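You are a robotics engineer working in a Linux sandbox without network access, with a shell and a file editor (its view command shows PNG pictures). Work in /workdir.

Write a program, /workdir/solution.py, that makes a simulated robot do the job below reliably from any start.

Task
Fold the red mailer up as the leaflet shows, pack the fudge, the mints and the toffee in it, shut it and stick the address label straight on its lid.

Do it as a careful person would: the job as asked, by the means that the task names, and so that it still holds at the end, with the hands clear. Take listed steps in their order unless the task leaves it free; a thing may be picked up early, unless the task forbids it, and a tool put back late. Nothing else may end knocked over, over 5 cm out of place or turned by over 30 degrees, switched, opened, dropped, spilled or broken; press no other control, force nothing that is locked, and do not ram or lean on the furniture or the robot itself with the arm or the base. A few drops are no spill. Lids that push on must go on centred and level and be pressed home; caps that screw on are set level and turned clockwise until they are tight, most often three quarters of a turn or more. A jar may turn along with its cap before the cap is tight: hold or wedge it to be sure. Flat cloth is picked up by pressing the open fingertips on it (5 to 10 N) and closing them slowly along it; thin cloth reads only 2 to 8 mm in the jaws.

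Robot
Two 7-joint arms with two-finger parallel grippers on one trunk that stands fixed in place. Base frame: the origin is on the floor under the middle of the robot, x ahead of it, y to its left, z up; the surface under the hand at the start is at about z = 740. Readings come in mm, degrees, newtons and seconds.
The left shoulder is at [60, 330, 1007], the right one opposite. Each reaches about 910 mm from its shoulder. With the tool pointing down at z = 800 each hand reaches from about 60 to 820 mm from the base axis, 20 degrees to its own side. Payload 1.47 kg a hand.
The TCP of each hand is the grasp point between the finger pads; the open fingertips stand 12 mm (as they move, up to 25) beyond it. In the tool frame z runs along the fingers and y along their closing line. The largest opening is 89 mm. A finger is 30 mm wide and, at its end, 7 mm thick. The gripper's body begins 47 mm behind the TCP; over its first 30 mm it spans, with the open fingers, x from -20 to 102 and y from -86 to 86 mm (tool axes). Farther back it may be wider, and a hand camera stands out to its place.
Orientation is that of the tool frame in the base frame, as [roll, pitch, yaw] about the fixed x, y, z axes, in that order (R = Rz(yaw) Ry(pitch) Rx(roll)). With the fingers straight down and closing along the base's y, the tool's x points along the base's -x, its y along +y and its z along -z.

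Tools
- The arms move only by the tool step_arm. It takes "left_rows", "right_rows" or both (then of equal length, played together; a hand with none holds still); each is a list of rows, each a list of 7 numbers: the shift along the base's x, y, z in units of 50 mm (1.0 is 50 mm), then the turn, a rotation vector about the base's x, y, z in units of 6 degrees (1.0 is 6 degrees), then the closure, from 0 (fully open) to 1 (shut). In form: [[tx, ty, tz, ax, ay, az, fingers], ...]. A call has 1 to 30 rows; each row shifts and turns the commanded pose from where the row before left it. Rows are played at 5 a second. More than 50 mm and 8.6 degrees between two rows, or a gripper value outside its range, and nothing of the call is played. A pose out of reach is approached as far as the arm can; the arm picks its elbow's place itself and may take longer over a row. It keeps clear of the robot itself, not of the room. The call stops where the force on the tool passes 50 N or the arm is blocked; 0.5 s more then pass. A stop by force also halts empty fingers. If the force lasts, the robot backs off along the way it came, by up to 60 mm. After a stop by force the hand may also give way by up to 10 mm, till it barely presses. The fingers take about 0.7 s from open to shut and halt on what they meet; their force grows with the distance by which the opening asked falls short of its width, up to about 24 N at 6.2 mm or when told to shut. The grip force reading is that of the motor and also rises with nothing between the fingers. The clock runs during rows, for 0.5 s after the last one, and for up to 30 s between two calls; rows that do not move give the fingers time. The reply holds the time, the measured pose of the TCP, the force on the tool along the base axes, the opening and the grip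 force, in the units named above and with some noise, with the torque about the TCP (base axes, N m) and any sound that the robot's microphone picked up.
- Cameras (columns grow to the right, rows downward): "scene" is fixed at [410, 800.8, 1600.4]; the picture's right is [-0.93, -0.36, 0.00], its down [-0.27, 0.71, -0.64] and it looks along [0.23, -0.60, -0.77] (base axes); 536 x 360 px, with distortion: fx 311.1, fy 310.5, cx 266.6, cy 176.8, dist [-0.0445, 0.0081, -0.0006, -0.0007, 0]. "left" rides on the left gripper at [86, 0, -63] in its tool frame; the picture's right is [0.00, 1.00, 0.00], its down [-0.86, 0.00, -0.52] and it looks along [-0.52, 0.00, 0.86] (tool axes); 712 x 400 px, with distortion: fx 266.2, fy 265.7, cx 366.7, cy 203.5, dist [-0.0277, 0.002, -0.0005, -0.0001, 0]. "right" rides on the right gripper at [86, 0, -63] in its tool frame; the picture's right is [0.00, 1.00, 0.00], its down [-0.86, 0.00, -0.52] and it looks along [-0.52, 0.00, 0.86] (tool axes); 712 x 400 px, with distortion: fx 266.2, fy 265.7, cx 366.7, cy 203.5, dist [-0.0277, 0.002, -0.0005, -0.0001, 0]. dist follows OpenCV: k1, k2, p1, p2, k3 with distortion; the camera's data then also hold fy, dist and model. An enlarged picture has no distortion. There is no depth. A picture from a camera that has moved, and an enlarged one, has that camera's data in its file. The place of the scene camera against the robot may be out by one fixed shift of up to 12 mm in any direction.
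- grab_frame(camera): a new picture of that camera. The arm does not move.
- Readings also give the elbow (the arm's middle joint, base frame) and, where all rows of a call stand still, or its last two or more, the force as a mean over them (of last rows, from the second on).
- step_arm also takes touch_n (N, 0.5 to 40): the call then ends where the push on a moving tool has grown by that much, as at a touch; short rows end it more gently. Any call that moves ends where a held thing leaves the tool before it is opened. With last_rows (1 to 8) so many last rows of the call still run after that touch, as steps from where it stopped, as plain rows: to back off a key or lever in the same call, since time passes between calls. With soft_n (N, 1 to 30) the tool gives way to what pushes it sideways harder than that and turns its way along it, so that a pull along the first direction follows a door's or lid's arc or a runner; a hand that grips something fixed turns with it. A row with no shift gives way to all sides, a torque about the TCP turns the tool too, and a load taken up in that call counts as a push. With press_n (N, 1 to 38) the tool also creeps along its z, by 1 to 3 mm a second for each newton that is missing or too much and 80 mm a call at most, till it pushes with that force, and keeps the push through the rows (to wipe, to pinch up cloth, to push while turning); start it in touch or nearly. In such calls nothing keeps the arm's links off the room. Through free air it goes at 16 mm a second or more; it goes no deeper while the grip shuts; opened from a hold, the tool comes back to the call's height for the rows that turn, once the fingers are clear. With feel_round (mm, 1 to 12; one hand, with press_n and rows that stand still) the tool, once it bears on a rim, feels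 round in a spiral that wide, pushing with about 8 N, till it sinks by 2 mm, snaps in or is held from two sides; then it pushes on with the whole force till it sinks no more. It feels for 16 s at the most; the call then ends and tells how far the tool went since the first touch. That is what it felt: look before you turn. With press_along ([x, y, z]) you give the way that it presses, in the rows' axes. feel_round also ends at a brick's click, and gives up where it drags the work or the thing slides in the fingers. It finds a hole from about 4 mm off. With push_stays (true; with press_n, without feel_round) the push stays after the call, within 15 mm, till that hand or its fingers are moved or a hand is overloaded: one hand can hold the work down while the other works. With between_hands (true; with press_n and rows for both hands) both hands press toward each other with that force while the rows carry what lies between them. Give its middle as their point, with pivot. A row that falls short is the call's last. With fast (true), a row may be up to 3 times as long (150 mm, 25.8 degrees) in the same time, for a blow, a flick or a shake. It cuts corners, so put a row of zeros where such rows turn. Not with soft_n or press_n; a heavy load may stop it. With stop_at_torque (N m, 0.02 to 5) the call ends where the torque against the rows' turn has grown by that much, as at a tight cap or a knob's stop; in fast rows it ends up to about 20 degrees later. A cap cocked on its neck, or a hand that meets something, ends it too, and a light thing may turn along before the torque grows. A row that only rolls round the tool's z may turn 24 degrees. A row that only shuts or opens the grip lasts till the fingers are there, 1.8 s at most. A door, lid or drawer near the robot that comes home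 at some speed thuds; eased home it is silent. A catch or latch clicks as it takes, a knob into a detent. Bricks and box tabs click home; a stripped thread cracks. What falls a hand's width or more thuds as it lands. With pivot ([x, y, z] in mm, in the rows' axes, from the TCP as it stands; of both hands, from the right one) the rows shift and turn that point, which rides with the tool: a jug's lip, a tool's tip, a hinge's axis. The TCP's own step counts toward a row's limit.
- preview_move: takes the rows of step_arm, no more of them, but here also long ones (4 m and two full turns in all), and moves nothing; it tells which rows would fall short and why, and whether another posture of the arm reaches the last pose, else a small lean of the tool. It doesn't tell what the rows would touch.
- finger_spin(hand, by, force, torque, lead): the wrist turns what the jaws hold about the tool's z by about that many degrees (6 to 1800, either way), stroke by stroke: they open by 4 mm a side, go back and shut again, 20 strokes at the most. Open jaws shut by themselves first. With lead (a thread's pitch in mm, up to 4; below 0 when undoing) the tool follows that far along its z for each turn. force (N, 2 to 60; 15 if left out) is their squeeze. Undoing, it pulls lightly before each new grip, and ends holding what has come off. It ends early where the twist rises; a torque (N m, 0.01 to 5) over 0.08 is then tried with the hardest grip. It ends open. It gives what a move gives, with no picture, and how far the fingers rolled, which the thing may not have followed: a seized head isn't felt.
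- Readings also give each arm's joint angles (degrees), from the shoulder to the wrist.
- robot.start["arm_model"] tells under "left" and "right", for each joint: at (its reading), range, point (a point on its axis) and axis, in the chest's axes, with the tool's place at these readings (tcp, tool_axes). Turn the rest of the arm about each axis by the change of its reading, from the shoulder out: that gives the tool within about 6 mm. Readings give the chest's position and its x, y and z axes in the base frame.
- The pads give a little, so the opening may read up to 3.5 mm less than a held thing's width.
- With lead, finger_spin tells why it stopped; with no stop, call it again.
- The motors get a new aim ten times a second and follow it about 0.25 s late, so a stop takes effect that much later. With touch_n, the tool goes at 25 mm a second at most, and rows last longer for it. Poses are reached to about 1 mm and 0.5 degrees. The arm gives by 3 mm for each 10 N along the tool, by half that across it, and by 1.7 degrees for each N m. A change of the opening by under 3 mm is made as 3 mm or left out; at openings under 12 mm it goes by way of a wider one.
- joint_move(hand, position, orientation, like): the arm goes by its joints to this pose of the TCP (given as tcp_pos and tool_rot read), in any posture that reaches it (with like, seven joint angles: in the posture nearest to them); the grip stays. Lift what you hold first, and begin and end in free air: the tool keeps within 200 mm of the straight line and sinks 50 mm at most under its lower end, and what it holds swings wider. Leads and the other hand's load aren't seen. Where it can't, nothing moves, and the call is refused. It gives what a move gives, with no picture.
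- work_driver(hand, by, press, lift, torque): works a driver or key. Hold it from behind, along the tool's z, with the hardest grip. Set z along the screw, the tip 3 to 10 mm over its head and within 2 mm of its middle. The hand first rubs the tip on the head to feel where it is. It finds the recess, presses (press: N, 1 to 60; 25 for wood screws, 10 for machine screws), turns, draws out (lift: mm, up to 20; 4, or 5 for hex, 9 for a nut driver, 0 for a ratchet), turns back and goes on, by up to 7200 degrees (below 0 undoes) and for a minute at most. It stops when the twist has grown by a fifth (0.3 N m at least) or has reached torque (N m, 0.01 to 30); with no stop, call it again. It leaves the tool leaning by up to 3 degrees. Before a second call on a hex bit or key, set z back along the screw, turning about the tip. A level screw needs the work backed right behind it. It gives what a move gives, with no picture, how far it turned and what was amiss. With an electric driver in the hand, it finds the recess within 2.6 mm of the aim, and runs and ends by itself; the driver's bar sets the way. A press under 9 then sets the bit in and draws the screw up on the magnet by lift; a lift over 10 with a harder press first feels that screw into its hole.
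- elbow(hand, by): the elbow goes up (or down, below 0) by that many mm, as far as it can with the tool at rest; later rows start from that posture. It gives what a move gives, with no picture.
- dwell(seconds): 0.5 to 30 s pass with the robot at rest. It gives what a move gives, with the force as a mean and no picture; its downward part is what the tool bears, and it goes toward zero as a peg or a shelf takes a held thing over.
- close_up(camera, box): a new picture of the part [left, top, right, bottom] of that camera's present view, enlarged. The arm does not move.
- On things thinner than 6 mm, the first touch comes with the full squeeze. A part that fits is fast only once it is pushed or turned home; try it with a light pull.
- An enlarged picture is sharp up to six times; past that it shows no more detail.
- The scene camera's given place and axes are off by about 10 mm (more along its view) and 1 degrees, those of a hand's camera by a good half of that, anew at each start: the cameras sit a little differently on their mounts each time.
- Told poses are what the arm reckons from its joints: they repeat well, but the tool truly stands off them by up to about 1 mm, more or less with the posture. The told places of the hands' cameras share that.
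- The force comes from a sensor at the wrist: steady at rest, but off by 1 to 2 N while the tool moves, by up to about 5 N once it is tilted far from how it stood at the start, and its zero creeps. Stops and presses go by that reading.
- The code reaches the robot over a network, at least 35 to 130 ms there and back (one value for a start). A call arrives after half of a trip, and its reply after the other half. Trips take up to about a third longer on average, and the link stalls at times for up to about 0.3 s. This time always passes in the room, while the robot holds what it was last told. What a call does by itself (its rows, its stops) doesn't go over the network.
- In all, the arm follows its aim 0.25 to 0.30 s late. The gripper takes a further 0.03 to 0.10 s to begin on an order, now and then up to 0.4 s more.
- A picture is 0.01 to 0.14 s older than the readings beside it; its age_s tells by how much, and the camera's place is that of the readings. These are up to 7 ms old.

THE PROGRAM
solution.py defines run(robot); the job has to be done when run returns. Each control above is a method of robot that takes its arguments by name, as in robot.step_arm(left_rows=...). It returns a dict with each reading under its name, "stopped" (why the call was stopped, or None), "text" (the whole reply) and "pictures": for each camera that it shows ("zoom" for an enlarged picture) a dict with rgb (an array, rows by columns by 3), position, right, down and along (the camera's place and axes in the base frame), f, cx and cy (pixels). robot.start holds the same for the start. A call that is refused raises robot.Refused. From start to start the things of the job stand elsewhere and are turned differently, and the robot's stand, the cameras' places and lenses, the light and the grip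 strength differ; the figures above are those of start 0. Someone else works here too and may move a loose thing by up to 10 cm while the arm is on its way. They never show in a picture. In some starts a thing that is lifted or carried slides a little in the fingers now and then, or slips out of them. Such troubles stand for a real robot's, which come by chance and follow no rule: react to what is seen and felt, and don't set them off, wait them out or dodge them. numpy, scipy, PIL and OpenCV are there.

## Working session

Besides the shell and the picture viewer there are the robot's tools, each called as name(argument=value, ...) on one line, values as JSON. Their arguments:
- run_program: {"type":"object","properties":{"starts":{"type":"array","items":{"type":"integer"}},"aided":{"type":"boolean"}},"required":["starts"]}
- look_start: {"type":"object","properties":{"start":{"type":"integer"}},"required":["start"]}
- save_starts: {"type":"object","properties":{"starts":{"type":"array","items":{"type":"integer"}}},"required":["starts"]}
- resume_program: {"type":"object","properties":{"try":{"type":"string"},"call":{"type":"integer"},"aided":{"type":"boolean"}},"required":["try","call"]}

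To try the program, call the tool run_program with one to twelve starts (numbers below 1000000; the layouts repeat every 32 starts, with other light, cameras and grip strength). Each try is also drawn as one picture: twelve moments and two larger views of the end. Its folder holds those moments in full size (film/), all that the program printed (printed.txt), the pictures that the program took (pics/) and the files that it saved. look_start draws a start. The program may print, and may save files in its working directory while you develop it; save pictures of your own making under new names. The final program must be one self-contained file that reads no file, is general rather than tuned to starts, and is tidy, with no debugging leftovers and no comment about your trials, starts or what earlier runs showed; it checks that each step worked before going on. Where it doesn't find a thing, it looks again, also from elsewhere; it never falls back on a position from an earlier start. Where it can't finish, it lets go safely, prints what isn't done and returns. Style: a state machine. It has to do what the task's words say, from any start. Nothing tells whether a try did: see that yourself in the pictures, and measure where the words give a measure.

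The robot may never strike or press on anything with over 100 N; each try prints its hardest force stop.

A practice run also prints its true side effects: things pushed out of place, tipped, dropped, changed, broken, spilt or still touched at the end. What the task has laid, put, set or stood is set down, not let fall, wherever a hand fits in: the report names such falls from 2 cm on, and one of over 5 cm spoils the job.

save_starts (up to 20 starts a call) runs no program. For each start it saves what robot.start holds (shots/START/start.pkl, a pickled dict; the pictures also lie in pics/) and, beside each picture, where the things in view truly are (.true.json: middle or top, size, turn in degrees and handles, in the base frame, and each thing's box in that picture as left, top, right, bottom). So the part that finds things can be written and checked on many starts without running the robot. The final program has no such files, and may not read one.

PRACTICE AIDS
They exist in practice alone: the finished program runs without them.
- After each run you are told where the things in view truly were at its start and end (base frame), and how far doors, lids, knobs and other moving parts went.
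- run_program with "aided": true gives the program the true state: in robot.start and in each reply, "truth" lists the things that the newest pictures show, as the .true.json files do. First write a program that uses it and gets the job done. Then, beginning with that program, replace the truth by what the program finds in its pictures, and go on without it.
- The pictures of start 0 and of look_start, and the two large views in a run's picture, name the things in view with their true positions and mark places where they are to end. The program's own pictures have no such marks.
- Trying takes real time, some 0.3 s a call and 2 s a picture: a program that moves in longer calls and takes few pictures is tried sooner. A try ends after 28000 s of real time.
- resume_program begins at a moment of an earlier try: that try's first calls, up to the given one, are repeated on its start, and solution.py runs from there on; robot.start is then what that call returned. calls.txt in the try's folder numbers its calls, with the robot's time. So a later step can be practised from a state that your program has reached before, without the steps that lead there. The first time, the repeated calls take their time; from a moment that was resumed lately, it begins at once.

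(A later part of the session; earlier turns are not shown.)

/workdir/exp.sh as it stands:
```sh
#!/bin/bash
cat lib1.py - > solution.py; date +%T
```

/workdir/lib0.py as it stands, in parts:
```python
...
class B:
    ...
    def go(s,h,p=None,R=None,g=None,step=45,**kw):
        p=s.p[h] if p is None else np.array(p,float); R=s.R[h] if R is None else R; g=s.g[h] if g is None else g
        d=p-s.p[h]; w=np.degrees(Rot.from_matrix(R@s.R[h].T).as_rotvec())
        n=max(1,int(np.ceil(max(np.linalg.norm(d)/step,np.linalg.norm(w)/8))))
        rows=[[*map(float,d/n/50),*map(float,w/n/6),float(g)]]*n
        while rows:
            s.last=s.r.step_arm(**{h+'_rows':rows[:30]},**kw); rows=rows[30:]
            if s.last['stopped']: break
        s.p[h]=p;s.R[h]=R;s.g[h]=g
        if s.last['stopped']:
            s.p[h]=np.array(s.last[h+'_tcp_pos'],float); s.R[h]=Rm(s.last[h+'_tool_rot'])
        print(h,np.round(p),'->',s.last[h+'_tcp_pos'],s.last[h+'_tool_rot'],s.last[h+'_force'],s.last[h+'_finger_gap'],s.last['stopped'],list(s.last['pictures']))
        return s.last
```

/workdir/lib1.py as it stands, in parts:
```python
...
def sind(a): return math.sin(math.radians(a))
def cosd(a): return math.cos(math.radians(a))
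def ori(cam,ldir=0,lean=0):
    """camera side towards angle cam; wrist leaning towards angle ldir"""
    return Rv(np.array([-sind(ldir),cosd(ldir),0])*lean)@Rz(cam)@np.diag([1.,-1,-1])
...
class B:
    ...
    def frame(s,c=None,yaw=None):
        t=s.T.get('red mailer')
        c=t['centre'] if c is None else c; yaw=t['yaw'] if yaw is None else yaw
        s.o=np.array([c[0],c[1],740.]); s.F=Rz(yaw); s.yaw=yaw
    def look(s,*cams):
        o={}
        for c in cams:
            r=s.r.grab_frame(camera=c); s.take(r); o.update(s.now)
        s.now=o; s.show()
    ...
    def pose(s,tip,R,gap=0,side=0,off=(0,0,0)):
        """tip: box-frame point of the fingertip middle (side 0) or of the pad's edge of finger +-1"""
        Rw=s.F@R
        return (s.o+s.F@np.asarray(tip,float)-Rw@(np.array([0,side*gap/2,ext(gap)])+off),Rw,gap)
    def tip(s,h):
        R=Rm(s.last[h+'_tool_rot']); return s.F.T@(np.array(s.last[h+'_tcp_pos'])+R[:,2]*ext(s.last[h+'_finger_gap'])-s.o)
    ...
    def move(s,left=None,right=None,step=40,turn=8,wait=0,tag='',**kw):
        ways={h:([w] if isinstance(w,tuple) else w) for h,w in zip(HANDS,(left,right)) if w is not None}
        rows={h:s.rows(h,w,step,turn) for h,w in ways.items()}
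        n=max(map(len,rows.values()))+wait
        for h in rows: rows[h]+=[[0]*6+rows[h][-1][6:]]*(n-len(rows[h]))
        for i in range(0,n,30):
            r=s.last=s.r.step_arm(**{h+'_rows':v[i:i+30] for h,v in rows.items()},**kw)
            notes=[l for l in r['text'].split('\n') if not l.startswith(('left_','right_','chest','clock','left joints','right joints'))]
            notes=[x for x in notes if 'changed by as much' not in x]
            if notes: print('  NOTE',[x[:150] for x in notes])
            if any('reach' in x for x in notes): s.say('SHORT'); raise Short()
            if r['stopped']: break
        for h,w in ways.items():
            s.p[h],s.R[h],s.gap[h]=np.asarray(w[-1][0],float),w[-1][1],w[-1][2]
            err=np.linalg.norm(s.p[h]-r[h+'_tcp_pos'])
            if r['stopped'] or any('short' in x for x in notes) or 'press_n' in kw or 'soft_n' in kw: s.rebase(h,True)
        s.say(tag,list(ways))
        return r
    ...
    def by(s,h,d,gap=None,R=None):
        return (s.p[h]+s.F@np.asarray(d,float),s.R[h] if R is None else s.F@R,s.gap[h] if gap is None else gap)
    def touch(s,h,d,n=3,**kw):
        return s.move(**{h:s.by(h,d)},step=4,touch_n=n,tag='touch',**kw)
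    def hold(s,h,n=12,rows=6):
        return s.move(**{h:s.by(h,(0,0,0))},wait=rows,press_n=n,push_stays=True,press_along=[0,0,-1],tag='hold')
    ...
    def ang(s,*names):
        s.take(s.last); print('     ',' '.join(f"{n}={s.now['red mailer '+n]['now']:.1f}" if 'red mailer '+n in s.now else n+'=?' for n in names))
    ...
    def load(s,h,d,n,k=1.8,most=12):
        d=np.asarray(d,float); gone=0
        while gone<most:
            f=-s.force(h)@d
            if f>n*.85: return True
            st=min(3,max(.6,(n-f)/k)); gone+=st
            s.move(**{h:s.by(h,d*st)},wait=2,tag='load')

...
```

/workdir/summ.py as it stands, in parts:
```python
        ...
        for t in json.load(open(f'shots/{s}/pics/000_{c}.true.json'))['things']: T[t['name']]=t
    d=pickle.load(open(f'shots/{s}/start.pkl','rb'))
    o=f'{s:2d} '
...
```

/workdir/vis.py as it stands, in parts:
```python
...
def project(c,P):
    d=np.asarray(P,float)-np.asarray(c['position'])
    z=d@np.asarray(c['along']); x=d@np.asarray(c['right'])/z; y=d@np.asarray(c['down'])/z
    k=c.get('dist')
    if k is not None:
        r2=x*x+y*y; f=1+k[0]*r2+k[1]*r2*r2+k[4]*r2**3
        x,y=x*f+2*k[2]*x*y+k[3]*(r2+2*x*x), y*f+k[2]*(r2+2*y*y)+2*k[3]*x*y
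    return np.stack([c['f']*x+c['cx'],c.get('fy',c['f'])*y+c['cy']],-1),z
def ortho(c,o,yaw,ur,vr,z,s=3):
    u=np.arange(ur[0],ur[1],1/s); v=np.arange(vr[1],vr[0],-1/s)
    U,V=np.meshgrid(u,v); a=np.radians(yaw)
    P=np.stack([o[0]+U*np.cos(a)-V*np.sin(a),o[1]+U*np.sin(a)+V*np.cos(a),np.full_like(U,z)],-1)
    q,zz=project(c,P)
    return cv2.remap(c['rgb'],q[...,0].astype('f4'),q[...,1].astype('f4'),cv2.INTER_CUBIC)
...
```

run_program(starts=[0], aided=true)

```text
start 0: the program ran to its end; ended at 28 s after 16 calls; force stops 0; side effects: care box is still touched; picture: runs/012_start0/film.png
truly, at the start (base frame, mm): red mailer middle [525.0, 89.0, 741.0], turned -85.0 degrees; fudge middle [573.0, 452.0, 749.0], turned 178.0 degrees; red mailer inside top [529.0, 90.0, 743.0], turned -85.0 degrees; mints middle [502.0, 538.0, 749.0], turned -22.0 degrees; toffee middle [504.0, -200.0, 749.0], turned -159.0 degrees; address label middle [749.0, -229.0, 810.0], turned -56.0 degrees; red mailer right wall top middle [540.0, -75.0, 741.0], turned to 0.0 degrees (shut 90.0, open 0.0); red mailer right outer wall middle [537.0, -43.0, 741.0], turned to -0.0 degrees (shut 90.0, open 0.0); red mailer right inner wall middle [543.0, -107.0, 741.0], turned to 0.0 degrees (shut 90.0, open 0.0); red mailer right back ear middle [623.0, -28.0, 741.0], turned to 0.0 degrees (shut 90.0, open 0.0); red mailer right front ear middle [450.0, -44.0, 741.0], turned to -0.0 degrees (shut 90.0, open 0.0); red mailer left front ear middle [426.0, 206.0, 741.0], turned to -0.0 degrees (shut 90.0, open 0.0); red mailer right lid wing middle [710.0, -7.0, 741.0], turned to 0.0 degrees (shut 90.0, open 0.0); red mailer back wall middle [612.0, 97.0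, 741.0], turned to -0.0 degrees (shut 90.0, open 0.0); red mailer front wall middle [437.0, 81.0, 741.0], turned to 0.0 degrees (shut 90.0, open 0.0); red mailer left inner wall middle [506.0, 285.0, 741.0], turned to 0.0 degrees (shut 90.0, open 0.0)
truly, at the end (base frame, mm): red mailer middle [527.0, 88.0, 741.0], turned -84.0 degrees; fudge middle [573.0, 452.0, 749.0], turned 178.0 degrees; red mailer inside top [531.0, 89.0, 743.0], turned -84.0 degrees; mints middle [502.0, 538.0, 749.0], turned -22.0 degrees; toffee middle [504.0, -200.0, 749.0], turned -159.0 degrees; address label middle [749.0, -229.0, 810.0], turned -56.0 degrees; red mailer left outer wall middle [514.0, 220.0, 741.0], turned to 0.0 degrees (shut 90.0, open 0.0); red mailer front wall middle [440.0, 79.0, 742.0], turned to 1.3 degrees (shut 90.0, open 0.0); red mailer left back ear middle [601.0, 222.0, 742.0], turned to 0.0 degrees (shut 90.0, open 0.0); red mailer left wall top middle [510.0, 252.0, 742.0], turned to -0.0 degrees (shut 90.0, open 0.0); red mailer back wall middle [615.0, 97.0, 741.0], turned to 0.0 degrees (shut 90.0, open 0.0); red mailer right front ear middle [453.0, -46.0, 742.0], turned to -0.0 degrees (shut 90.0, open 0.0); red mailer left front ear middle [428.0, 205.0, 742.0], turned to 0.0 degrees (shut 90.0, open 0.0); red mailer left inner wall middle [507.0, 284.0, 742.0], turned to -0.0 degrees (shut 90.0, open 0.0); red mailer right outer wall middle [540.0, -44.0, 742.0], turned to 0.0 degrees (shut 90.0, open 0.0); red mailer right wall top middle [543.0, -76.0, 742.0], turned to -0.0 degrees (shut 90.0, open 0.0)
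truly, parts that move: red mailer right wall top turns from 90 (shut) to 0 (open) degrees: 0 at the start, 0 to 0 on the way, -0 at the end; red mailer right outer wall turns from 90 (shut) to 0 (open) degrees: -0 at the start, -0 to -0 on the way, 0 at the end; red mailer right inner wall turns from 90 (shut) to 0 (open) degrees: 0 at the start, 0 to 0 on the way, 0 at the end; red mailer right back ear turns from 90 (shut) to 0 (open) degrees: 0 at the start, 0 to 0 on the way, 0 at the end; red mailer right front ear turns from 90 (shut) to 0 (open) degrees: -0 at the start, -0 to -0 on the way, -0 at the end; red mailer left front ear turns from 90 (shut) to 0 (open) degrees: -0 at the start, -0 to -0 on the way, 0 at the end; red mailer right lid wing turns from 90 (shut) to 0 (open) degrees: 0 at the start, 0 to 0 on the way, 0 at the end; red mailer back wall turns from 90 (shut) to 0 (open) degrees: -0 at the start, -0 to -0 on the way, 0 at the end
   8.1            l [-60.2  14.6 100.4] F[-0.4  0.5 -0.2] g0.0 | r [  48.7 -130.5   98.9] F[0.  0.1 0.3] g0.0
  TRUTH back_wall=-0 front_wall=0 Lback_ear=0 Lfront_ear=-0 Linner_wall=0 Llid_wing=0 Louter_wall=-0 Lwall_top=0 Rfront_ear=-0 Router_wall=-0 red mailer:[525.0, 89.0, 741.0],-85.0,0
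   9.4            l [-59.9  14.2   6.4] F[-0.7  0.5 -0.1] g0.0 | r [  48.3 -131.1    8.9] F[0.1 0.1 0.2] g0.0
  11.4 hold       l [-59.7  15.3   3.3] F[-4.7 -4.5 16.8] g0.0
  12.9 touch      r [  49.1 -131.6    0.8] F[0.  0.2 0.2] g0.0
  14.3 touch      r [  48.7 -125.7    1. ] F[ 0.1 -0.1  0. ] g0.0
  15.5 load       r [  48.6 -123.1    1.1] F[-0.   0.1  0.2] g0.0
  17.0 load       r [  48.3 -122.2    0.7] F[-0.  -2.3  1.5] g0.0
  18.2 load       r [  48.8 -121.7    0.8] F[ 0.1 -2.8  0.7] g0.0
  19.4 load       r [  48.8 -121.5    0.7] F[ 1.3 -3.6  1.5] g0.0
r 56.49829933107216
  20.9            r [  50.  -118.     9.6] F[0. 0. 0.] g0.0
      front wall=1.3
  22.3            r [  49.6 -116.8   18.4] F[-0.1  0.1  0.1] g0.0
      front wall=1.3
  23.7            r [  50.4 -112.9   27.1] F[ 0.1 -0.  -0. ] g0.0
      front wall=1.3
  26.0            r [ 49.9 -93.4  45.3] F[-0.  -0.1  0.1] g0.0
      front wall=1.3
  28.2            r [ 49.7 -66.1  49.6] F[-0.   0.   0.1] g0.0
      front wall=1.3
```

```bash
cd /workdir; ./exp.sh <<'E'
def go(robot):
    b=B(robot); b.frame()
    Rr=ori(0); Rl=ori(-90,130,25)
    b.move(left=b.pose((30,45,100),Rl,0),right=b.pose((30,-130,100),Rr,0))
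    b.look('right')
    b.move(left=b.pose((30,45,7),Rl,0),right=b.pose((30,-130,10),Rr,0))
    b.hold(L,25)
    b.touch(R_,(0,0,-25))
    b.touch(R_,(0,25,0),2); b.load(R_,(0,1,0),6)
    for i in range(8):
        b.move(right=b.by(R_,(0,.15,1.2)),wait=2); b.ang('front wall')
    b.look('right')
E
```

```text
17:27:58
```

run_program(starts=[0], aided=true)

```text
start 0: the program ran to its end; ended at 30 s after 20 calls; force stops 0; side effects: care box is still touched; care box front is still touched; care box back is still touched; picture: runs/013_start0/film.png
truly, at the start (base frame, mm): red mailer middle [525.0, 89.0, 741.0], turned -85.0 degrees; fudge middle [573.0, 452.0, 749.0], turned 178.0 degrees; red mailer inside top [529.0, 90.0, 743.0], turned -85.0 degrees; mints middle [502.0, 538.0, 749.0], turned -22.0 degrees; toffee middle [504.0, -200.0, 749.0], turned -159.0 degrees; address label middle [749.0, -229.0, 810.0], turned -56.0 degrees; red mailer right wall top middle [540.0, -75.0, 741.0], turned to 0.0 degrees (shut 90.0, open 0.0); red mailer right outer wall middle [537.0, -43.0, 741.0], turned to -0.0 degrees (shut 90.0, open 0.0); red mailer right inner wall middle [543.0, -107.0, 741.0], turned to 0.0 degrees (shut 90.0, open 0.0); red mailer right back ear middle [623.0, -28.0, 741.0], turned to 0.0 degrees (shut 90.0, open 0.0); red mailer right front ear middle [450.0, -44.0, 741.0], turned to -0.0 degrees (shut 90.0, open 0.0); red mailer left front ear middle [426.0, 206.0, 741.0], turned to -0.0 degrees (shut 90.0, open 0.0); red mailer right lid wing middle [710.0, -7.0, 741.0], turned to 0.0 degrees (shut 90.0, open 0.0); red mailer back wall middle [612.0, 97.0, 741.0], turned to -0.0 degrees (shut 90.0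, open 0.0); red mailer front wall middle [437.0, 81.0, 741.0], turned to 0.0 degrees (shut 90.0, open 0.0); red mailer left inner wall middle [506.0, 285.0, 741.0], turned to 0.0 degrees (shut 90.0, open 0.0)
truly, at the end (base frame, mm): red mailer middle [529.0, 88.0, 744.0], turned -85.0 degrees; fudge middle [573.0, 452.0, 749.0], turned 178.0 degrees; red mailer inside top [533.0, 88.0, 745.0], turned -85.0 degrees; mints middle [502.0, 538.0, 749.0], turned -22.0 degrees; toffee middle [504.0, -200.0, 749.0], turned -159.0 degrees; address label middle [749.0, -229.0, 810.0], turned -56.0 degrees; red mailer front wall middle [442.0, 80.0, 748.0], turned to 1.1 degrees (shut 90.0, open 0.0); red mailer back wall middle [617.0, 96.0, 741.0], turned to 2.4 degrees (shut 90.0, open 0.0); red mailer right front ear middle [455.0, -46.0, 748.0], turned to -0.0 degrees (shut 90.0, open 0.0); red mailer right back ear middle [627.0, -29.0, 741.0], turned to 0.1 degrees (shut 90.0, open 0.0); red mailer right outer wall middle [541.0, -44.0, 744.0], turned to 0.3 degrees (shut 90.0, open 0.0); red mailer lid middle [703.0, 104.0, 742.0], turned to -0.0 degrees (shut 90.0, open 0.0); red mailer right wall top middle [544.0, -76.0, 744.0], turned to -0.0 degrees (shut 90.0, open 0.0); red mailer right lid wing middle [714.0, -8.0, 742.0], turned to 0.0 degrees (shut 90.0, open 0.0); red mailer left back ear middle [603.0, 222.0, 742.0], turned to 0.0 degrees (shut 90.0, open 0.0); red mailer left front ear middle [431.0, 205.0, 748.0], turned to -0.0 degrees (shut 90.0, open 0.0)
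truly, parts that move: red mailer right wall top turns from 90 (shut) to 0 (open) degrees: 0 at the start, 0 to 0 on the way, -0 at the end; red mailer right outer wall turns from 90 (shut) to 0 (open) degrees: -0 at the start, -0 to 0.3 on the way, 0.3 at the end; red mailer right inner wall turns from 90 (shut) to 0 (open) degrees: 0 at the start, 0 to 0 on the way, 0 at the end; red mailer right back ear turns from 90 (shut) to 0 (open) degrees: 0 at the start, 0 to 0.1 on the way, 0.1 at the end; red mailer right front ear turns from 90 (shut) to 0 (open) degrees: -0 at the start, -0 to -0 on the way, -0 at the end; red mailer left front ear turns from 90 (shut) to 0 (open) degrees: -0 at the start, -0 to -0 on the way, -0 at the end; red mailer right lid wing turns from 90 (shut) to 0 (open) degrees: 0 at the start, 0 to 0 on the way, 0 at the end; red mailer back wall turns from 90 (shut) to 0 (open) degrees: -0 at the start, -0 to 2.4 on the way, 2.4 at the end
   8.8            l [29.2 45.4 99.9] F[ 0.3  0.4 -0.5] g0.0 | r [  28.3 -129.    99.1] F[0.1 0.3 0.1] g0.0
  TRUTH back_wall=-0 front_wall=0 Lback_ear=0 Lfront_ear=-0 lid=-0 Rback_ear=0 Rfront_ear=-0 Rlid_wing=0 Router_wall=-0 Rwall_top=0 red mailer:[525.0, 89.0, 741.0],-85.0,0
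  10.1            l [30.3 46.   8.6] F[0.3 0.7 2.8] g0.0 | r [  28.  -129.     8.7] F[ 0.2 -0.1  0.2] g0.0
  12.1 hold       l [31.1 47.3  7.6] F[-4.  -7.3 21.5] g0.0
  13.6 touch      r [  28.1 -130.     0.9] F[-0.1  0.   0.1] g0.0
  15.0 touch      r [  28.7 -122.8    1. ] F[-0.1  0.1 -0.1] g0.0
  16.2 load       r [  27.8 -121.3    0.9] F[-0.3 -2.5  1.1] g0.0
  17.4 load       r [  27.8 -120.4    0.8] F[ 0.5 -4.6  1.8] g0.0
  18.7 load       r [  27.7 -120.2    0.8] F[ 0.6 -5.   2. ] g0.0
  19.9 load       r [  27.8 -119.8    0.8] F[ 0.1 -6.1  2.2] g0.0
  21.1            r [  27.8 -119.6    0.8] F[ 0.1 -4.6  0.2] g0.0
      front wall=-0.0
  22.4            r [  27.8 -119.6    1.8] F[-0.1 -4.3 -0.2] g0.0
      front wall=-0.0
  23.6            r [  27.9 -119.6    2.5] F[-0.2 -4.2 -0.3] g0.0
      front wall=-0.0
  24.8            r [  28.1 -119.4    4.4] F[-0.2 -4.1 -0.4] g0.0
      front wall=0.4
  26.1            r [  28.1 -119.     5.6] F[-0.2 -4.2 -0.5] g0.0
      front wall=0.5
  27.3            r [  28.2 -119.     6.5] F[-0.1 -4.2 -0.4] g0.0
      front wall=0.7
  28.6            r [  28.2 -118.9    8.1] F[ 0.  -4.2 -0.4] g0.0
      front wall=1.0
  29.8            r [  28.2 -118.6    9. ] F[ 0.2 -4.3 -0.5] g0.0
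      front wall=1.1
  TRUTH back_wall=2 front_wall=1 Lback_ear=0 Lfront_ear=-0 lid=-0 Rback_ear=0 Rfront_ear=-0 Rlid_wing=0 Router_wall=0 Rwall_top=-0 red mailer:[529.0, 88.0, 744.0],-85.0,2
```

```bash
cd /workdir; ./exp.sh <<'E'
def go(robot):
    b=B(robot); b.frame()
    Rr=ori(0); Rl=ori(-90,180,32)
    b.move(left=b.pose((28,22,100),Rl,0),right=b.pose((30,-130,100),Rr,0))
    b.look('right')
    b.move(left=b.pose((28,22,9),Rl,0),right=b.pose((30,-130,10),Rr,0))
    b.hold(L,25)
    b.touch(R_,(0,0,-25))
    b.touch(R_,(0,25,0),2); b.load(R_,(0,1,0),6)
    t=b.tip(R_); r=-59-(t[1]+6); print('r',r)
    def at(a,rr,dz=0):
        u=np.interp(a,[30,70],[28,85])
        if a<=90: return b.pose((u,-59-rr*cosd(a)-6-1.4*sind(a),t[2]+rr*sind(a)+dz),Rr,0)
        return b.pose((u,-59-(rr-6)*cosd(a)-6-1.4*sind(a),t[2]+1.4+(rr-6)*sind(a)-1.4*cosd(a)+dz),Rr,0)
    for a in (5,10,15,20,30):
        b.move(right=[at(a-2.5,r-3),at(a,r-3)],wait=2); b.ang('front wall')
    if b.now['red mailer front wall']['now']<10: return
    b.move(right=[at(a,r-1.2,-(a-30)/10) for a in range(35,61,5)],wait=2); b.ang('front wall')
    b.move(right=[at(a,r-1.2,-(a-30)/10) for a in range(65,91,5)],wait=2); b.ang('front wall')
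    b.look('right')
    for top in (90,110,130,150,170):
        if top>90:
            b.move(right=[at(a,r,-6 if a<=90 else 0) for a in range(50,top+1,10)],wait=2); b.ang('front wall')
        b.move(right=[at(a,r+5,-6 if a<=90 else 0) for a in range(top,39,-10)],wait=2,tag='back'); b.ang('front wall')
        b.last=robot.dwell(seconds=3); b.ang('front wall')
    b.look('right')
    b.last=robot.dwell(seconds=10); b.ang('front wall')
E
```

```text
17:29:55
```

run_program(starts=[0], aided=true)

```text
start 0: the program ran to its end; ended at 25 s after 15 calls; force stops 0; side effects: care box is still touched; picture: runs/014_start0/film.png
truly, at the start (base frame, mm): red mailer middle [525.0, 89.0, 741.0], turned -85.0 degrees; fudge middle [573.0, 452.0, 749.0], turned 178.0 degrees; red mailer inside top [529.0, 90.0, 743.0], turned -85.0 degrees; mints middle [502.0, 538.0, 749.0], turned -22.0 degrees; toffee middle [504.0, -200.0, 749.0], turned -159.0 degrees; address label middle [749.0, -229.0, 810.0], turned -56.0 degrees; red mailer right wall top middle [540.0, -75.0, 741.0], turned to 0.0 degrees (shut 90.0, open 0.0); red mailer right outer wall middle [537.0, -43.0, 741.0], turned to -0.0 degrees (shut 90.0, open 0.0); red mailer right inner wall middle [543.0, -107.0, 741.0], turned to 0.0 degrees (shut 90.0, open 0.0); red mailer right back ear middle [623.0, -28.0, 741.0], turned to 0.0 degrees (shut 90.0, open 0.0); red mailer right front ear middle [450.0, -44.0, 741.0], turned to -0.0 degrees (shut 90.0, open 0.0); red mailer left front ear middle [426.0, 206.0, 741.0], turned to -0.0 degrees (shut 90.0, open 0.0); red mailer right lid wing middle [710.0, -7.0, 741.0], turned to 0.0 degrees (shut 90.0, open 0.0); red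 mailer back wall middle [612.0, 97.0, 741.0], turned to -0.0 degrees (shut 90.0, open 0.0); red mailer front wall middle [437.0, 81.0, 741.0], turned to 0.0 degrees (shut 90.0, open 0.0); red mailer left inner wall middle [506.0, 285.0, 741.0], turned to 0.0 degrees (shut 90.0, open 0.0)
truly, at the end (base frame, mm): red mailer middle [527.0, 88.0, 741.0], turned -85.0 degrees; fudge middle [573.0, 452.0, 749.0], turned 178.0 degrees; red mailer inside top [531.0, 88.0, 743.0], turned -85.0 degrees; mints middle [502.0, 538.0, 749.0], turned -22.0 degrees; toffee middle [504.0, -200.0, 749.0], turned -159.0 degrees; address label middle [749.0, -229.0, 810.0], turned -56.0 degrees; red mailer front wall middle [440.0, 80.0, 742.0], turned to 0.3 degrees (shut 90.0, open 0.0); red mailer back wall middle [615.0, 96.0, 741.0], turned to 0.0 degrees (shut 90.0, open 0.0); red mailer right front ear middle [453.0, -46.0, 742.0], turned to 0.0 degrees (shut 90.0, open 0.0); red mailer right outer wall middle [540.0, -44.0, 742.0], turned to 0.0 degrees (shut 90.0, open 0.0); red mailer right back ear middle [626.0, -30.0, 742.0], turned to 0.0 degrees (shut 90.0, open 0.0); red mailer left outer wall middle [515.0, 220.0, 741.0], turned to 0.0 degrees (shut 90.0, open 0.0); red mailer right wall top middle [543.0, -76.0, 742.0], turned to -0.0 degrees (shut 90.0, open 0.0); red mailer lid middle [701.0, 104.0, 742.0], turned to 0.0 degrees (shut 90.0, open 0.0); red mailer left back ear middle [602.0, 221.0, 742.0], turned to 0.0 degrees (shut 90.0, open 0.0); red mailer left front ear middle [429.0, 205.0, 742.0], turned to 0.0 degrees (shut 90.0, open 0.0)
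truly, parts that move: red mailer right wall top turns from 90 (shut) to 0 (open) degrees: 0 at the start, 0 to 0 on the way, -0 at the end; red mailer right outer wall turns from 90 (shut) to 0 (open) degrees: -0 at the start, -0 to -0 on the way, 0 at the end; red mailer right inner wall turns from 90 (shut) to 0 (open) degrees: 0 at the start, 0 to 0 on the way, 0 at the end; red mailer right back ear turns from 90 (shut) to 0 (open) degrees: 0 at the start, 0 to 0 on the way, 0 at the end; red mailer right front ear turns from 90 (shut) to 0 (open) degrees: -0 at the start, -0 to -0 on the way, 0 at the end; red mailer left front ear turns from 90 (shut) to 0 (open) degrees: -0 at the start, -0 to -0 on the way, 0 at the end; red mailer right lid wing turns from 90 (shut) to 0 (open) degrees: 0 at the start, 0 to 0 on the way, 0 at the end; red mailer back wall turns from 90 (shut) to 0 (open) degrees: -0 at the start, -0 to -0 on the way, 0 at the end
   8.1            l [ 27.6  22.1 100.2] F[-0.6  0.7 -0.3] g0.0 | r [  27.9 -128.5   98.9] F[0.1 0.1 0.3] g0.0
  TRUTH back_wall=-0 front_wall=0 Lback_ear=0 Lfront_ear=-0 Louter_wall=-0 lid=-0 Rback_ear=0 Rfront_ear=-0 Router_wall=-0 Rwall_top=0 red mailer:[525.0, 89.0, 741.0],-85.0,0
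   9.5            l [27.2 21.9  8.7] F[-0.6  0.7 -0.2] g0.0 | r [  28.8 -129.1    8.8] F[-0.2  0.   0.4] g0.0
  11.6 hold       l [28.1 22.4  3.3] F[-5.5 -5.1 18.5] g0.0
  13.0 touch      r [  27.9 -130.2    0.8] F[-0.1  0.   0.1] g0.0
  14.3 touch      r [  28.3 -123.7    1. ] F[0.1 0.1 0.2] g0.0
  15.6 load       r [  27.7 -121.9    0.8] F[-0.2 -2.6  1.4] g0.0
  17.0 load       r [  27.8 -121.4    0.8] F[ 0.7 -4.6  2. ] g0.0
  18.2 load       r [  28.1 -121.     0.8] F[ 1.4 -6.   2.8] g0.0
r 56.0045935733486
  19.6            r [  28.  -120.7    3.4] F[-0.3 -3.6 -0.9] g0.0
      front wall=2.7
  21.1            r [  28.7 -120.     6.9] F[ 0.2 -4.3 -1.8] g0.0
      front wall=5.9
  22.5            r [  28.  -115.8   14.2] F[ 0.  -0.1  0.1] g0.0
      front wall=0.3
  23.9            r [  27.4 -115.1   18.8] F[0.  0.1 0. ] g0.0
      front wall=0.3
  25.4            r [  28.1 -110.8   27.1] F[ 0.1 -0.1  0. ] g0.0
      front wall=0.3
```

```bash
cd /workdir; ./exp.sh <<'E'
def go(robot):
    b=B(robot); b.frame()
    Rr=ori(0); Rl=ori(-90,180,32)
    b.move(left=b.pose((28,22,100),Rl,0),right=b.pose((30,-130,100),Rr,0))
    b.look('right')
    b.move(left=b.pose((28,22,9),Rl,0),right=b.pose((30,-130,10),Rr,0))
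    b.hold(L,35,8)
    b.touch(R_,(0,0,-25))
    b.touch(R_,(0,25,0),2); b.load(R_,(0,1,0),11,most=15)
    t=b.tip(R_); r=-59-(t[1]+6); print('r',r, 'cmd-act',b.F.T@(b.p[R_]-b.last['right_tcp_pos']))
    pre=(b.F.T@(b.p[R_]-b.last['right_tcp_pos']))[1]
    def at(a,rr,dz=0):
        u=np.interp(a,[30,70],[28,85])
        if a<=90: return b.pose((u,-59-rr*cosd(a)-6-1.4*sind(a),t[2]+rr*sind(a)+dz),Rr,0)
        return b.pose((u,-59-(rr-6)*cosd(a)-6-1.4*sind(a),t[2]+1.4+(rr-6)*sind(a)-1.4*cosd(a)+dz),Rr,0)
    for a in (5,10,15,20,25,30):
        b.move(right=[at(a-2.5,r-pre),at(a,r-pre)],wait=2); b.ang('front wall')
    if b.now['red mailer front wall']['now']<10: return
    b.move(right=[at(a,r-1.2,-(a-30)/10) for a in range(35,61,5)],wait=2); b.ang('front wall')
    b.move(right=[at(a,r-1.2,-(a-30)/10) for a in range(65,91,5)],wait=2); b.ang('front wall')
    b.look('right')
    for top in (90,110,130,150,170):
        if top>90:
            b.move(right=[at(a,r,-6 if a<=90 else 0) for a in range(50,top+1,10)],wait=2); b.ang('front wall')
        b.move(right=[at(a,r+5,-6 if a<=90 else 0) for a in range(top,39,-10)],wait=2,tag='back'); b.ang('front wall')
        b.last=robot.dwell(seconds=3); b.ang('front wall')
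    b.look('right')
    b.last=robot.dwell(seconds=10); b.ang('front wall')
E
```

```text
17:31:34
```

run_program(starts=[0], aided=true)

```text
start 0: the program ran to its end; ended at 31 s after 18 calls; force stops 1, the hardest at 50 N; side effects: care box is still touched; picture: runs/015_start0/film.png
truly, at the start (base frame, mm): red mailer middle [525.0, 89.0, 741.0], turned -85.0 degrees; fudge middle [573.0, 452.0, 749.0], turned 178.0 degrees; red mailer inside top [529.0, 90.0, 743.0], turned -85.0 degrees; mints middle [502.0, 538.0, 749.0], turned -22.0 degrees; toffee middle [504.0, -200.0, 749.0], turned -159.0 degrees; address label middle [749.0, -229.0, 810.0], turned -56.0 degrees; red mailer right wall top middle [540.0, -75.0, 741.0], turned to 0.0 degrees (shut 90.0, open 0.0); red mailer right outer wall middle [537.0, -43.0, 741.0], turned to -0.0 degrees (shut 90.0, open 0.0); red mailer right inner wall middle [543.0, -107.0, 741.0], turned to 0.0 degrees (shut 90.0, open 0.0); red mailer right back ear middle [623.0, -28.0, 741.0], turned to 0.0 degrees (shut 90.0, open 0.0); red mailer right front ear middle [450.0, -44.0, 741.0], turned to -0.0 degrees (shut 90.0, open 0.0); red mailer left front ear middle [426.0, 206.0, 741.0], turned to -0.0 degrees (shut 90.0, open 0.0); red mailer right lid wing middle [710.0, -7.0, 741.0], turned to 0.0 degrees (shut 90.0, open 0.0); red mailer back wall middle [612.0, 97.0, 741.0], turned to -0.0 degrees (shut 90.0, open 0.0); red mailer front wall middle [437.0, 81.0, 741.0], turned to 0.0 degrees (shut 90.0, open 0.0); red mailer left inner wall middle [506.0, 285.0, 741.0], turned to 0.0 degrees (shut 90.0, open 0.0)
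truly, at the end (base frame, mm): red mailer middle [529.0, 88.0, 741.0], turned -85.0 degrees; fudge middle [573.0, 452.0, 749.0], turned 178.0 degrees; red mailer inside top [533.0, 88.0, 743.0], turned -85.0 degrees; mints middle [502.0, 538.0, 749.0], turned -22.0 degrees; toffee middle [504.0, -200.0, 749.0], turned -159.0 degrees; address label middle [749.0, -229.0, 810.0], turned -56.0 degrees; red mailer front wall middle [442.0, 79.0, 742.0], turned to 0.0 degrees (shut 90.0, open 0.0); red mailer back wall middle [617.0, 96.0, 741.0], turned to 0.0 degrees (shut 90.0, open 0.0); red mailer right front ear middle [454.0, -46.0, 742.0], turned to 0.0 degrees (shut 90.0, open 0.0); red mailer right outer wall middle [541.0, -44.0, 742.0], turned to 0.1 degrees (shut 90.0, open 0.0); red mailer right back ear middle [627.0, -30.0, 742.0], turned to 0.0 degrees (shut 90.0, open 0.0); red mailer left outer wall middle [517.0, 220.0, 742.0], turned to 0.2 degrees (shut 90.0, open 0.0); red mailer right wall top middle [544.0, -77.0, 742.0], turned to -0.0 degrees (shut 90.0, open 0.0); red mailer lid middle [703.0, 104.0, 741.0], turned to -0.0 degrees (shut 90.0, open 0.0); red mailer left back ear middle [604.0, 221.0, 742.0], turned to 0.0 degrees (shut 90.0, open 0.0); red mailer left front ear middle [431.0, 205.0, 742.0], turned to 0.1 degrees (shut 90.0, open 0.0)
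truly, parts that move: red mailer right wall top turns from 90 (shut) to 0 (open) degrees: 0 at the start, 0 to 0 on the way, -0 at the end; red mailer right outer wall turns from 90 (shut) to 0 (open) degrees: -0 at the start, -0 to 0.1 on the way, 0.1 at the end; red mailer right inner wall turns from 90 (shut) to 0 (open) degrees: 0 at the start, 0 to 0 on the way, 0 at the end; red mailer right back ear turns from 90 (shut) to 0 (open) degrees: 0 at the start, 0 to 0 on the way, 0 at the end; red mailer right front ear turns from 90 (shut) to 0 (open) degrees: -0 at the start, -0 to -0 on the way, 0 at the end; red mailer left front ear turns from 90 (shut) to 0 (open) degrees: -0 at the start, -0 to 0.1 on the way, 0.1 at the end; red mailer right lid wing turns from 90 (shut) to 0 (open) degrees: 0 at the start, 0 to 0 on the way, 0 at the end; red mailer back wall turns from 90 (shut) to 0 (open) degrees: -0 at the start, -0 to -0 on the way, 0 at the end
   8.1            l [ 27.6  22.1 100.2] F[-0.6  0.7 -0.3] g0.0 | r [  27.9 -128.5   98.9] F[0.1 0.1 0.3] g0.0
  TRUTH back_wall=-0 front_wall=0 Lback_ear=0 Lfront_ear=-0 Louter_wall=-0 lid=-0 Rback_ear=0 Rfront_ear=-0 Router_wall=-0 Rwall_top=0 red mailer:[525.0, 89.0, 741.0],-85.0,0
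   9.5            l [27.2 21.9  8.7] F[-0.6  0.7 -0.2] g0.0 | r [  28.8 -129.1    8.8] F[-0.2  0.   0.4] g0.0
  12.0 hold       l [28.3 22.7  3.1] F[-8.  -7.4 26.4] g0.0
  13.4 touch      r [  27.9 -130.7    0.7] F[-0.1  0.1 -0.2] g0.0
  14.4 touch      r [  27.6 -128.7    0.7] F[0.6 0.9 1.3] g0.0
  15.7 load       r [  27.8 -126.4    1. ] F[-0.   0.1  0.1] g0.0
  17.8 load       r [  28.1 -122.8    0.8] F[-0.1 -0.7  1.4] g0.0
  19.0 load       r [  28.3 -121.5    0.6] F[ 0.9 -4.6  4. ] g0.0
  20.3 load       r [  28.3 -120.8    0.6] F[ 1.3 -7.6  5.2] g0.0
  NOTE ['stops so far: 1, the hardest at 50 N', 'stopped in row 3 (left hand): the force on the tool passed its limit at 50 N (the readings are from after the stop); the commanded pose is now the mea']
  21.3 load       r [  28.5 -120.1    0.9] F[  2.2 -10.4   8.2] g0.0
r 55.06791094235129 cmd-act [0. 0. 0.]
  NOTE ['stops so far: 1, the hardest at 50 N']
  23.5            r [  28.  -120.8    6.3] F[ 0. -0.  0.] g0.0
      front wall=0.0
  NOTE ['stops so far: 1, the hardest at 50 N']
  24.9            r [  27.8 -120.2   10.5] F[-0.  -0.1 -0. ] g0.0
      front wall=0.0
  NOTE ['stops so far: 1, the hardest at 50 N']
  26.4            r [  27.5 -119.3   14.8] F[ 0.1 -0.1 -0. ] g0.0
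      front wall=0.0
  NOTE ['stops so far: 1, the hardest at 50 N']
  27.8            r [  27.1 -117.8   20.1] F[ 0.1  0.  -0. ] g0.0
      front wall=0.0
  NOTE ['stops so far: 1, the hardest at 50 N']
  29.3            r [  27.9 -116.3   24.5] F[0.  0.  0.1] g0.0
      front wall=0.0
  NOTE ['stops so far: 1, the hardest at 50 N']
  30.7            r [  27.1 -114.6   28.7] F[ 0.  -0.1  0. ] g0.0
      front wall=0.0
```

```bash
cd /workdir; sed -i "s/notes=\[x for x in notes if 'changed by as much' not in x\]/notes=[x for x in notes if 'changed by as much' not in x and 'stops so far' not in x]/" lib1.py; sed -e 's/b.hold(L,35,8)/b.hold(L,26,8)/' -e 's/b.touch(R_,(0,25,0),2); b.load(R_,(0,1,0),11,most=15)/b.move(right=b.by(R_,(0,5,.5)),wait=1); b.load(R_,(0,1,0),10,most=15)/' solution.py | sed -n '/^def go/,$p' > /tmp/r.py; ./exp.sh < /tmp/r.py
```

```text
17:33:31
```

run_program(starts=[0], aided=true)

```text
start 0: the program ran to its end; ended at 30 s after 18 calls; force stops 0; side effects: care box is still touched; picture: runs/016_start0/film.png
truly, at the start (base frame, mm): red mailer middle [525.0, 89.0, 741.0], turned -85.0 degrees; fudge middle [573.0, 452.0, 749.0], turned 178.0 degrees; red mailer inside top [529.0, 90.0, 743.0], turned -85.0 degrees; mints middle [502.0, 538.0, 749.0], turned -22.0 degrees; toffee middle [504.0, -200.0, 749.0], turned -159.0 degrees; address label middle [749.0, -229.0, 810.0], turned -56.0 degrees; red mailer right wall top middle [540.0, -75.0, 741.0], turned to 0.0 degrees (shut 90.0, open 0.0); red mailer right outer wall middle [537.0, -43.0, 741.0], turned to -0.0 degrees (shut 90.0, open 0.0); red mailer right inner wall middle [543.0, -107.0, 741.0], turned to 0.0 degrees (shut 90.0, open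 0.0); red mailer right back ear middle [623.0, -28.0, 741.0], turned to 0.0 degrees (shut 90.0, open 0.0); red mailer right front ear middle [450.0, -44.0, 741.0], turned to -0.0 degrees (shut 90.0, open 0.0); red mailer left front ear middle [426.0, 206.0, 741.0], turned to -0.0 degrees (shut 90.0, open 0.0); red mailer right lid wing middle [710.0, -7.0, 741.0], turned to 0.0 degrees (shut 90.0, open 0.0); red mailer back wall middle [612.0, 97.0, 741.0], turned to -0.0 degrees (shut 90.0, open 0.0); red mailer front wall middle [437.0, 81.0, 741.0], turned to 0.0 degrees (shut 90.0, open 0.0); red mailer left inner wall middle [506.0, 285.0, 741.0], turned to 0.0 degrees (shut 90.0, open 0.0)
truly, at the end (base frame, mm): red mailer middle [526.0, 88.0, 741.0], turned -85.0 degrees; fudge middle [573.0, 452.0, 749.0], turned 178.0 degrees; red mailer inside top [530.0, 89.0, 743.0], turned -85.0 degrees; mints middle [502.0, 538.0, 749.0], turned -22.0 degrees; toffee middle [504.0, -200.0, 749.0], turned -159.0 degrees; address label middle [749.0, -229.0, 810.0], turned -56.0 degrees; red mailer front wall middle [439.0, 80.0, 741.0], turned to 0.0 degrees (shut 90.0, open 0.0); red mailer back wall middle [614.0, 97.0, 741.0], turned to 0.0 degrees (shut 90.0, open 0.0); red mailer right front ear middle [451.0, -45.0, 742.0], turned to 0.0 degrees (shut 90.0, open 0.0); red mailer right outer wall middle [538.0, -44.0, 741.0], turned to 0.0 degrees (shut 90.0, open 0.0); red mailer right back ear middle [624.0, -29.0, 741.0], turned to 0.0 degrees (shut 90.0, open 0.0); red mailer left outer wall middle [514.0, 220.0, 741.0], turned to 0.0 degrees (shut 90.0, open 0.0); red mailer right wall top middle [541.0, -76.0, 742.0], turned to -0.0 degrees (shut 90.0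, open 0.0); red mailer lid middle [700.0, 105.0, 742.0], turned to -0.0 degrees (shut 90.0, open 0.0); red mailer left back ear middle [601.0, 222.0, 742.0], turned to 0.0 degrees (shut 90.0, open 0.0); red mailer left front ear middle [428.0, 206.0, 742.0], turned to 0.0 degrees (shut 90.0, open 0.0)
truly, parts that move: red mailer right wall top turns from 90 (shut) to 0 (open) degrees: 0 at the start, 0 to 0 on the way, -0 at the end; red mailer right outer wall turns from 90 (shut) to 0 (open) degrees: -0 at the start, -0 to -0 on the way, 0 at the end; red mailer right inner wall turns from 90 (shut) to 0 (open) degrees: 0 at the start, 0 to 0 on the way, 0 at the end; red mailer right back ear turns from 90 (shut) to 0 (open) degrees: 0 at the start, 0 to 0 on the way, 0 at the end; red mailer right front ear turns from 90 (shut) to 0 (open) degrees: -0 at the start, -0 to -0 on the way, 0 at the end; red mailer left front ear turns from 90 (shut) to 0 (open) degrees: -0 at the start, -0 to -0 on the way, 0 at the end; red mailer right lid wing turns from 90 (shut) to 0 (open) degrees: 0 at the start, 0 to 0 on the way, 0 at the end; red mailer back wall turns from 90 (shut) to 0 (open) degrees: -0 at the start, -0 to -0 on the way, 0 at the end
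   8.3            l [ 27.6  21.9 100.5] F[-0.7  0.6 -0.3] g0.0 | r [  29.  -128.5   98.7] F[0.2 0.4 0.1] g0.0
  TRUTH back_wall=-0 front_wall=0 Lback_ear=0 Lfront_ear=-0 Louter_wall=-0 lid=-0 Rback_ear=0 Rfront_ear=-0 Router_wall=-0 Rwall_top=0 red mailer:[525.0, 89.0, 741.0],-85.0,0
   9.8            l [27.3 21.9  8.9] F[-0.5  0.5 -0.4] g0.0 | r [  28.5 -128.7    8.5] F[ 0.1 -0.   0.4] g0.0
  12.2 hold       l [28.1 22.4  3.2] F[-6.2 -6.1 20.6] g0.0
  13.7 touch      r [  27.7 -129.9    0.7] F[0. 0. 0.] g0.0
  14.7            r [  27.9 -124.9    1. ] F[-0.2  0.   0.1] g0.0
  16.0 load       r [  27.7 -121.6    2.6] F[ 0.5 -1.6  3. ] g0.0
  17.2 load       r [  27.1 -119.3    3.2] F[ 0.6 -2.8  4.8] g0.0
  18.5 load       r [  27.1 -115.8    3.5] F[-0.1 -2.5  4.7] g0.0
  19.7 load       r [  27.  -113.1    3.6] F[-0.  -2.9  5.6] g0.0
  20.9 load       r [  26.8 -109.6    3.6] F[-0.  -3.1  5.4] g0.0
r 44.61580455380344 cmd-act [ 0.8 -0.3 -2.4]
  22.4            r [  28.1 -108.8    7.8] F[0.  0.  0.1] g0.0
      front wall=0.0
  23.8            r [  28.8 -109.    11.5] F[ 0.   0.1 -0. ] g0.0
      front wall=0.0
  25.3            r [  28.2 -107.5   15.3] F[-0.1  0.   0.1] g0.0
      front wall=0.0
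  26.7            r [  28.6 -106.9   18.8] F[ 0.  -0.1 -0. ] g0.0
      front wall=0.0
  28.1            r [  28.8 -105.5   22.4] F[ 0. -0.  0.] g0.0
      front wall=0.0
  29.6            r [  28.8 -103.8   26.1] F[0.1 0.  0. ] g0.0
      front wall=0.0
```

```bash
cd /workdir; cat > tedge.py <<'E'
from vis import *
import pickle
ims=[]
for s in range(32):
    d=pickle.load(open(f'shots/{s}/start.pkl','rb'))
    ur=(-750,750);vr=(200,1200)
    o=None
    for c in ('scene','left','right'):
        p=d['pictures'][c]
        im=ortho(p,(0,0),-90,ur,vr,740,s=.3)
        if o is None: o=im
        else:
            # only pixels inside the view
            U,V=np.meshgrid(np.arange(ur[0],ur[1],1/.3),np.arange(vr[1],vr[0],-1/.3))
            q,z=project(p,np.stack([V,-U,np.full_like(U,740)],-1))
            ok=(z>50)&(q[...,0]>40)&(q[...,0]<670)&(q[...,1]>0)&(q[...,1]<270)&(np.hypot(U+p['position'][1],V-p['position'][0])<600)
            o[ok]=im[ok]
    for x in range(300,1200,100): cv2.line(o,(0,int((1200-x)*.3)),(8,int((1200-x)*.3)),(255,255,0)); cv2.putText(o,str(x),(9,int((1200-x)*.3)+3),0,.3,(255,255,0))
    cv2.line(o,(225,290),(225,300),(255,255,0))
    cv2.putText(o,str(s),(400,20),0,.6,(255,255,255),2)
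    ims.append(o)
for k in range(2):
    Image.fromarray(np.vstack([np.hstack(ims[k*16+i*4:k*16+i*4+4]) for i in range(4)])).save(f'pics/top{k}.png')
E
python3 tedge.py
```

```text
(no output)
```

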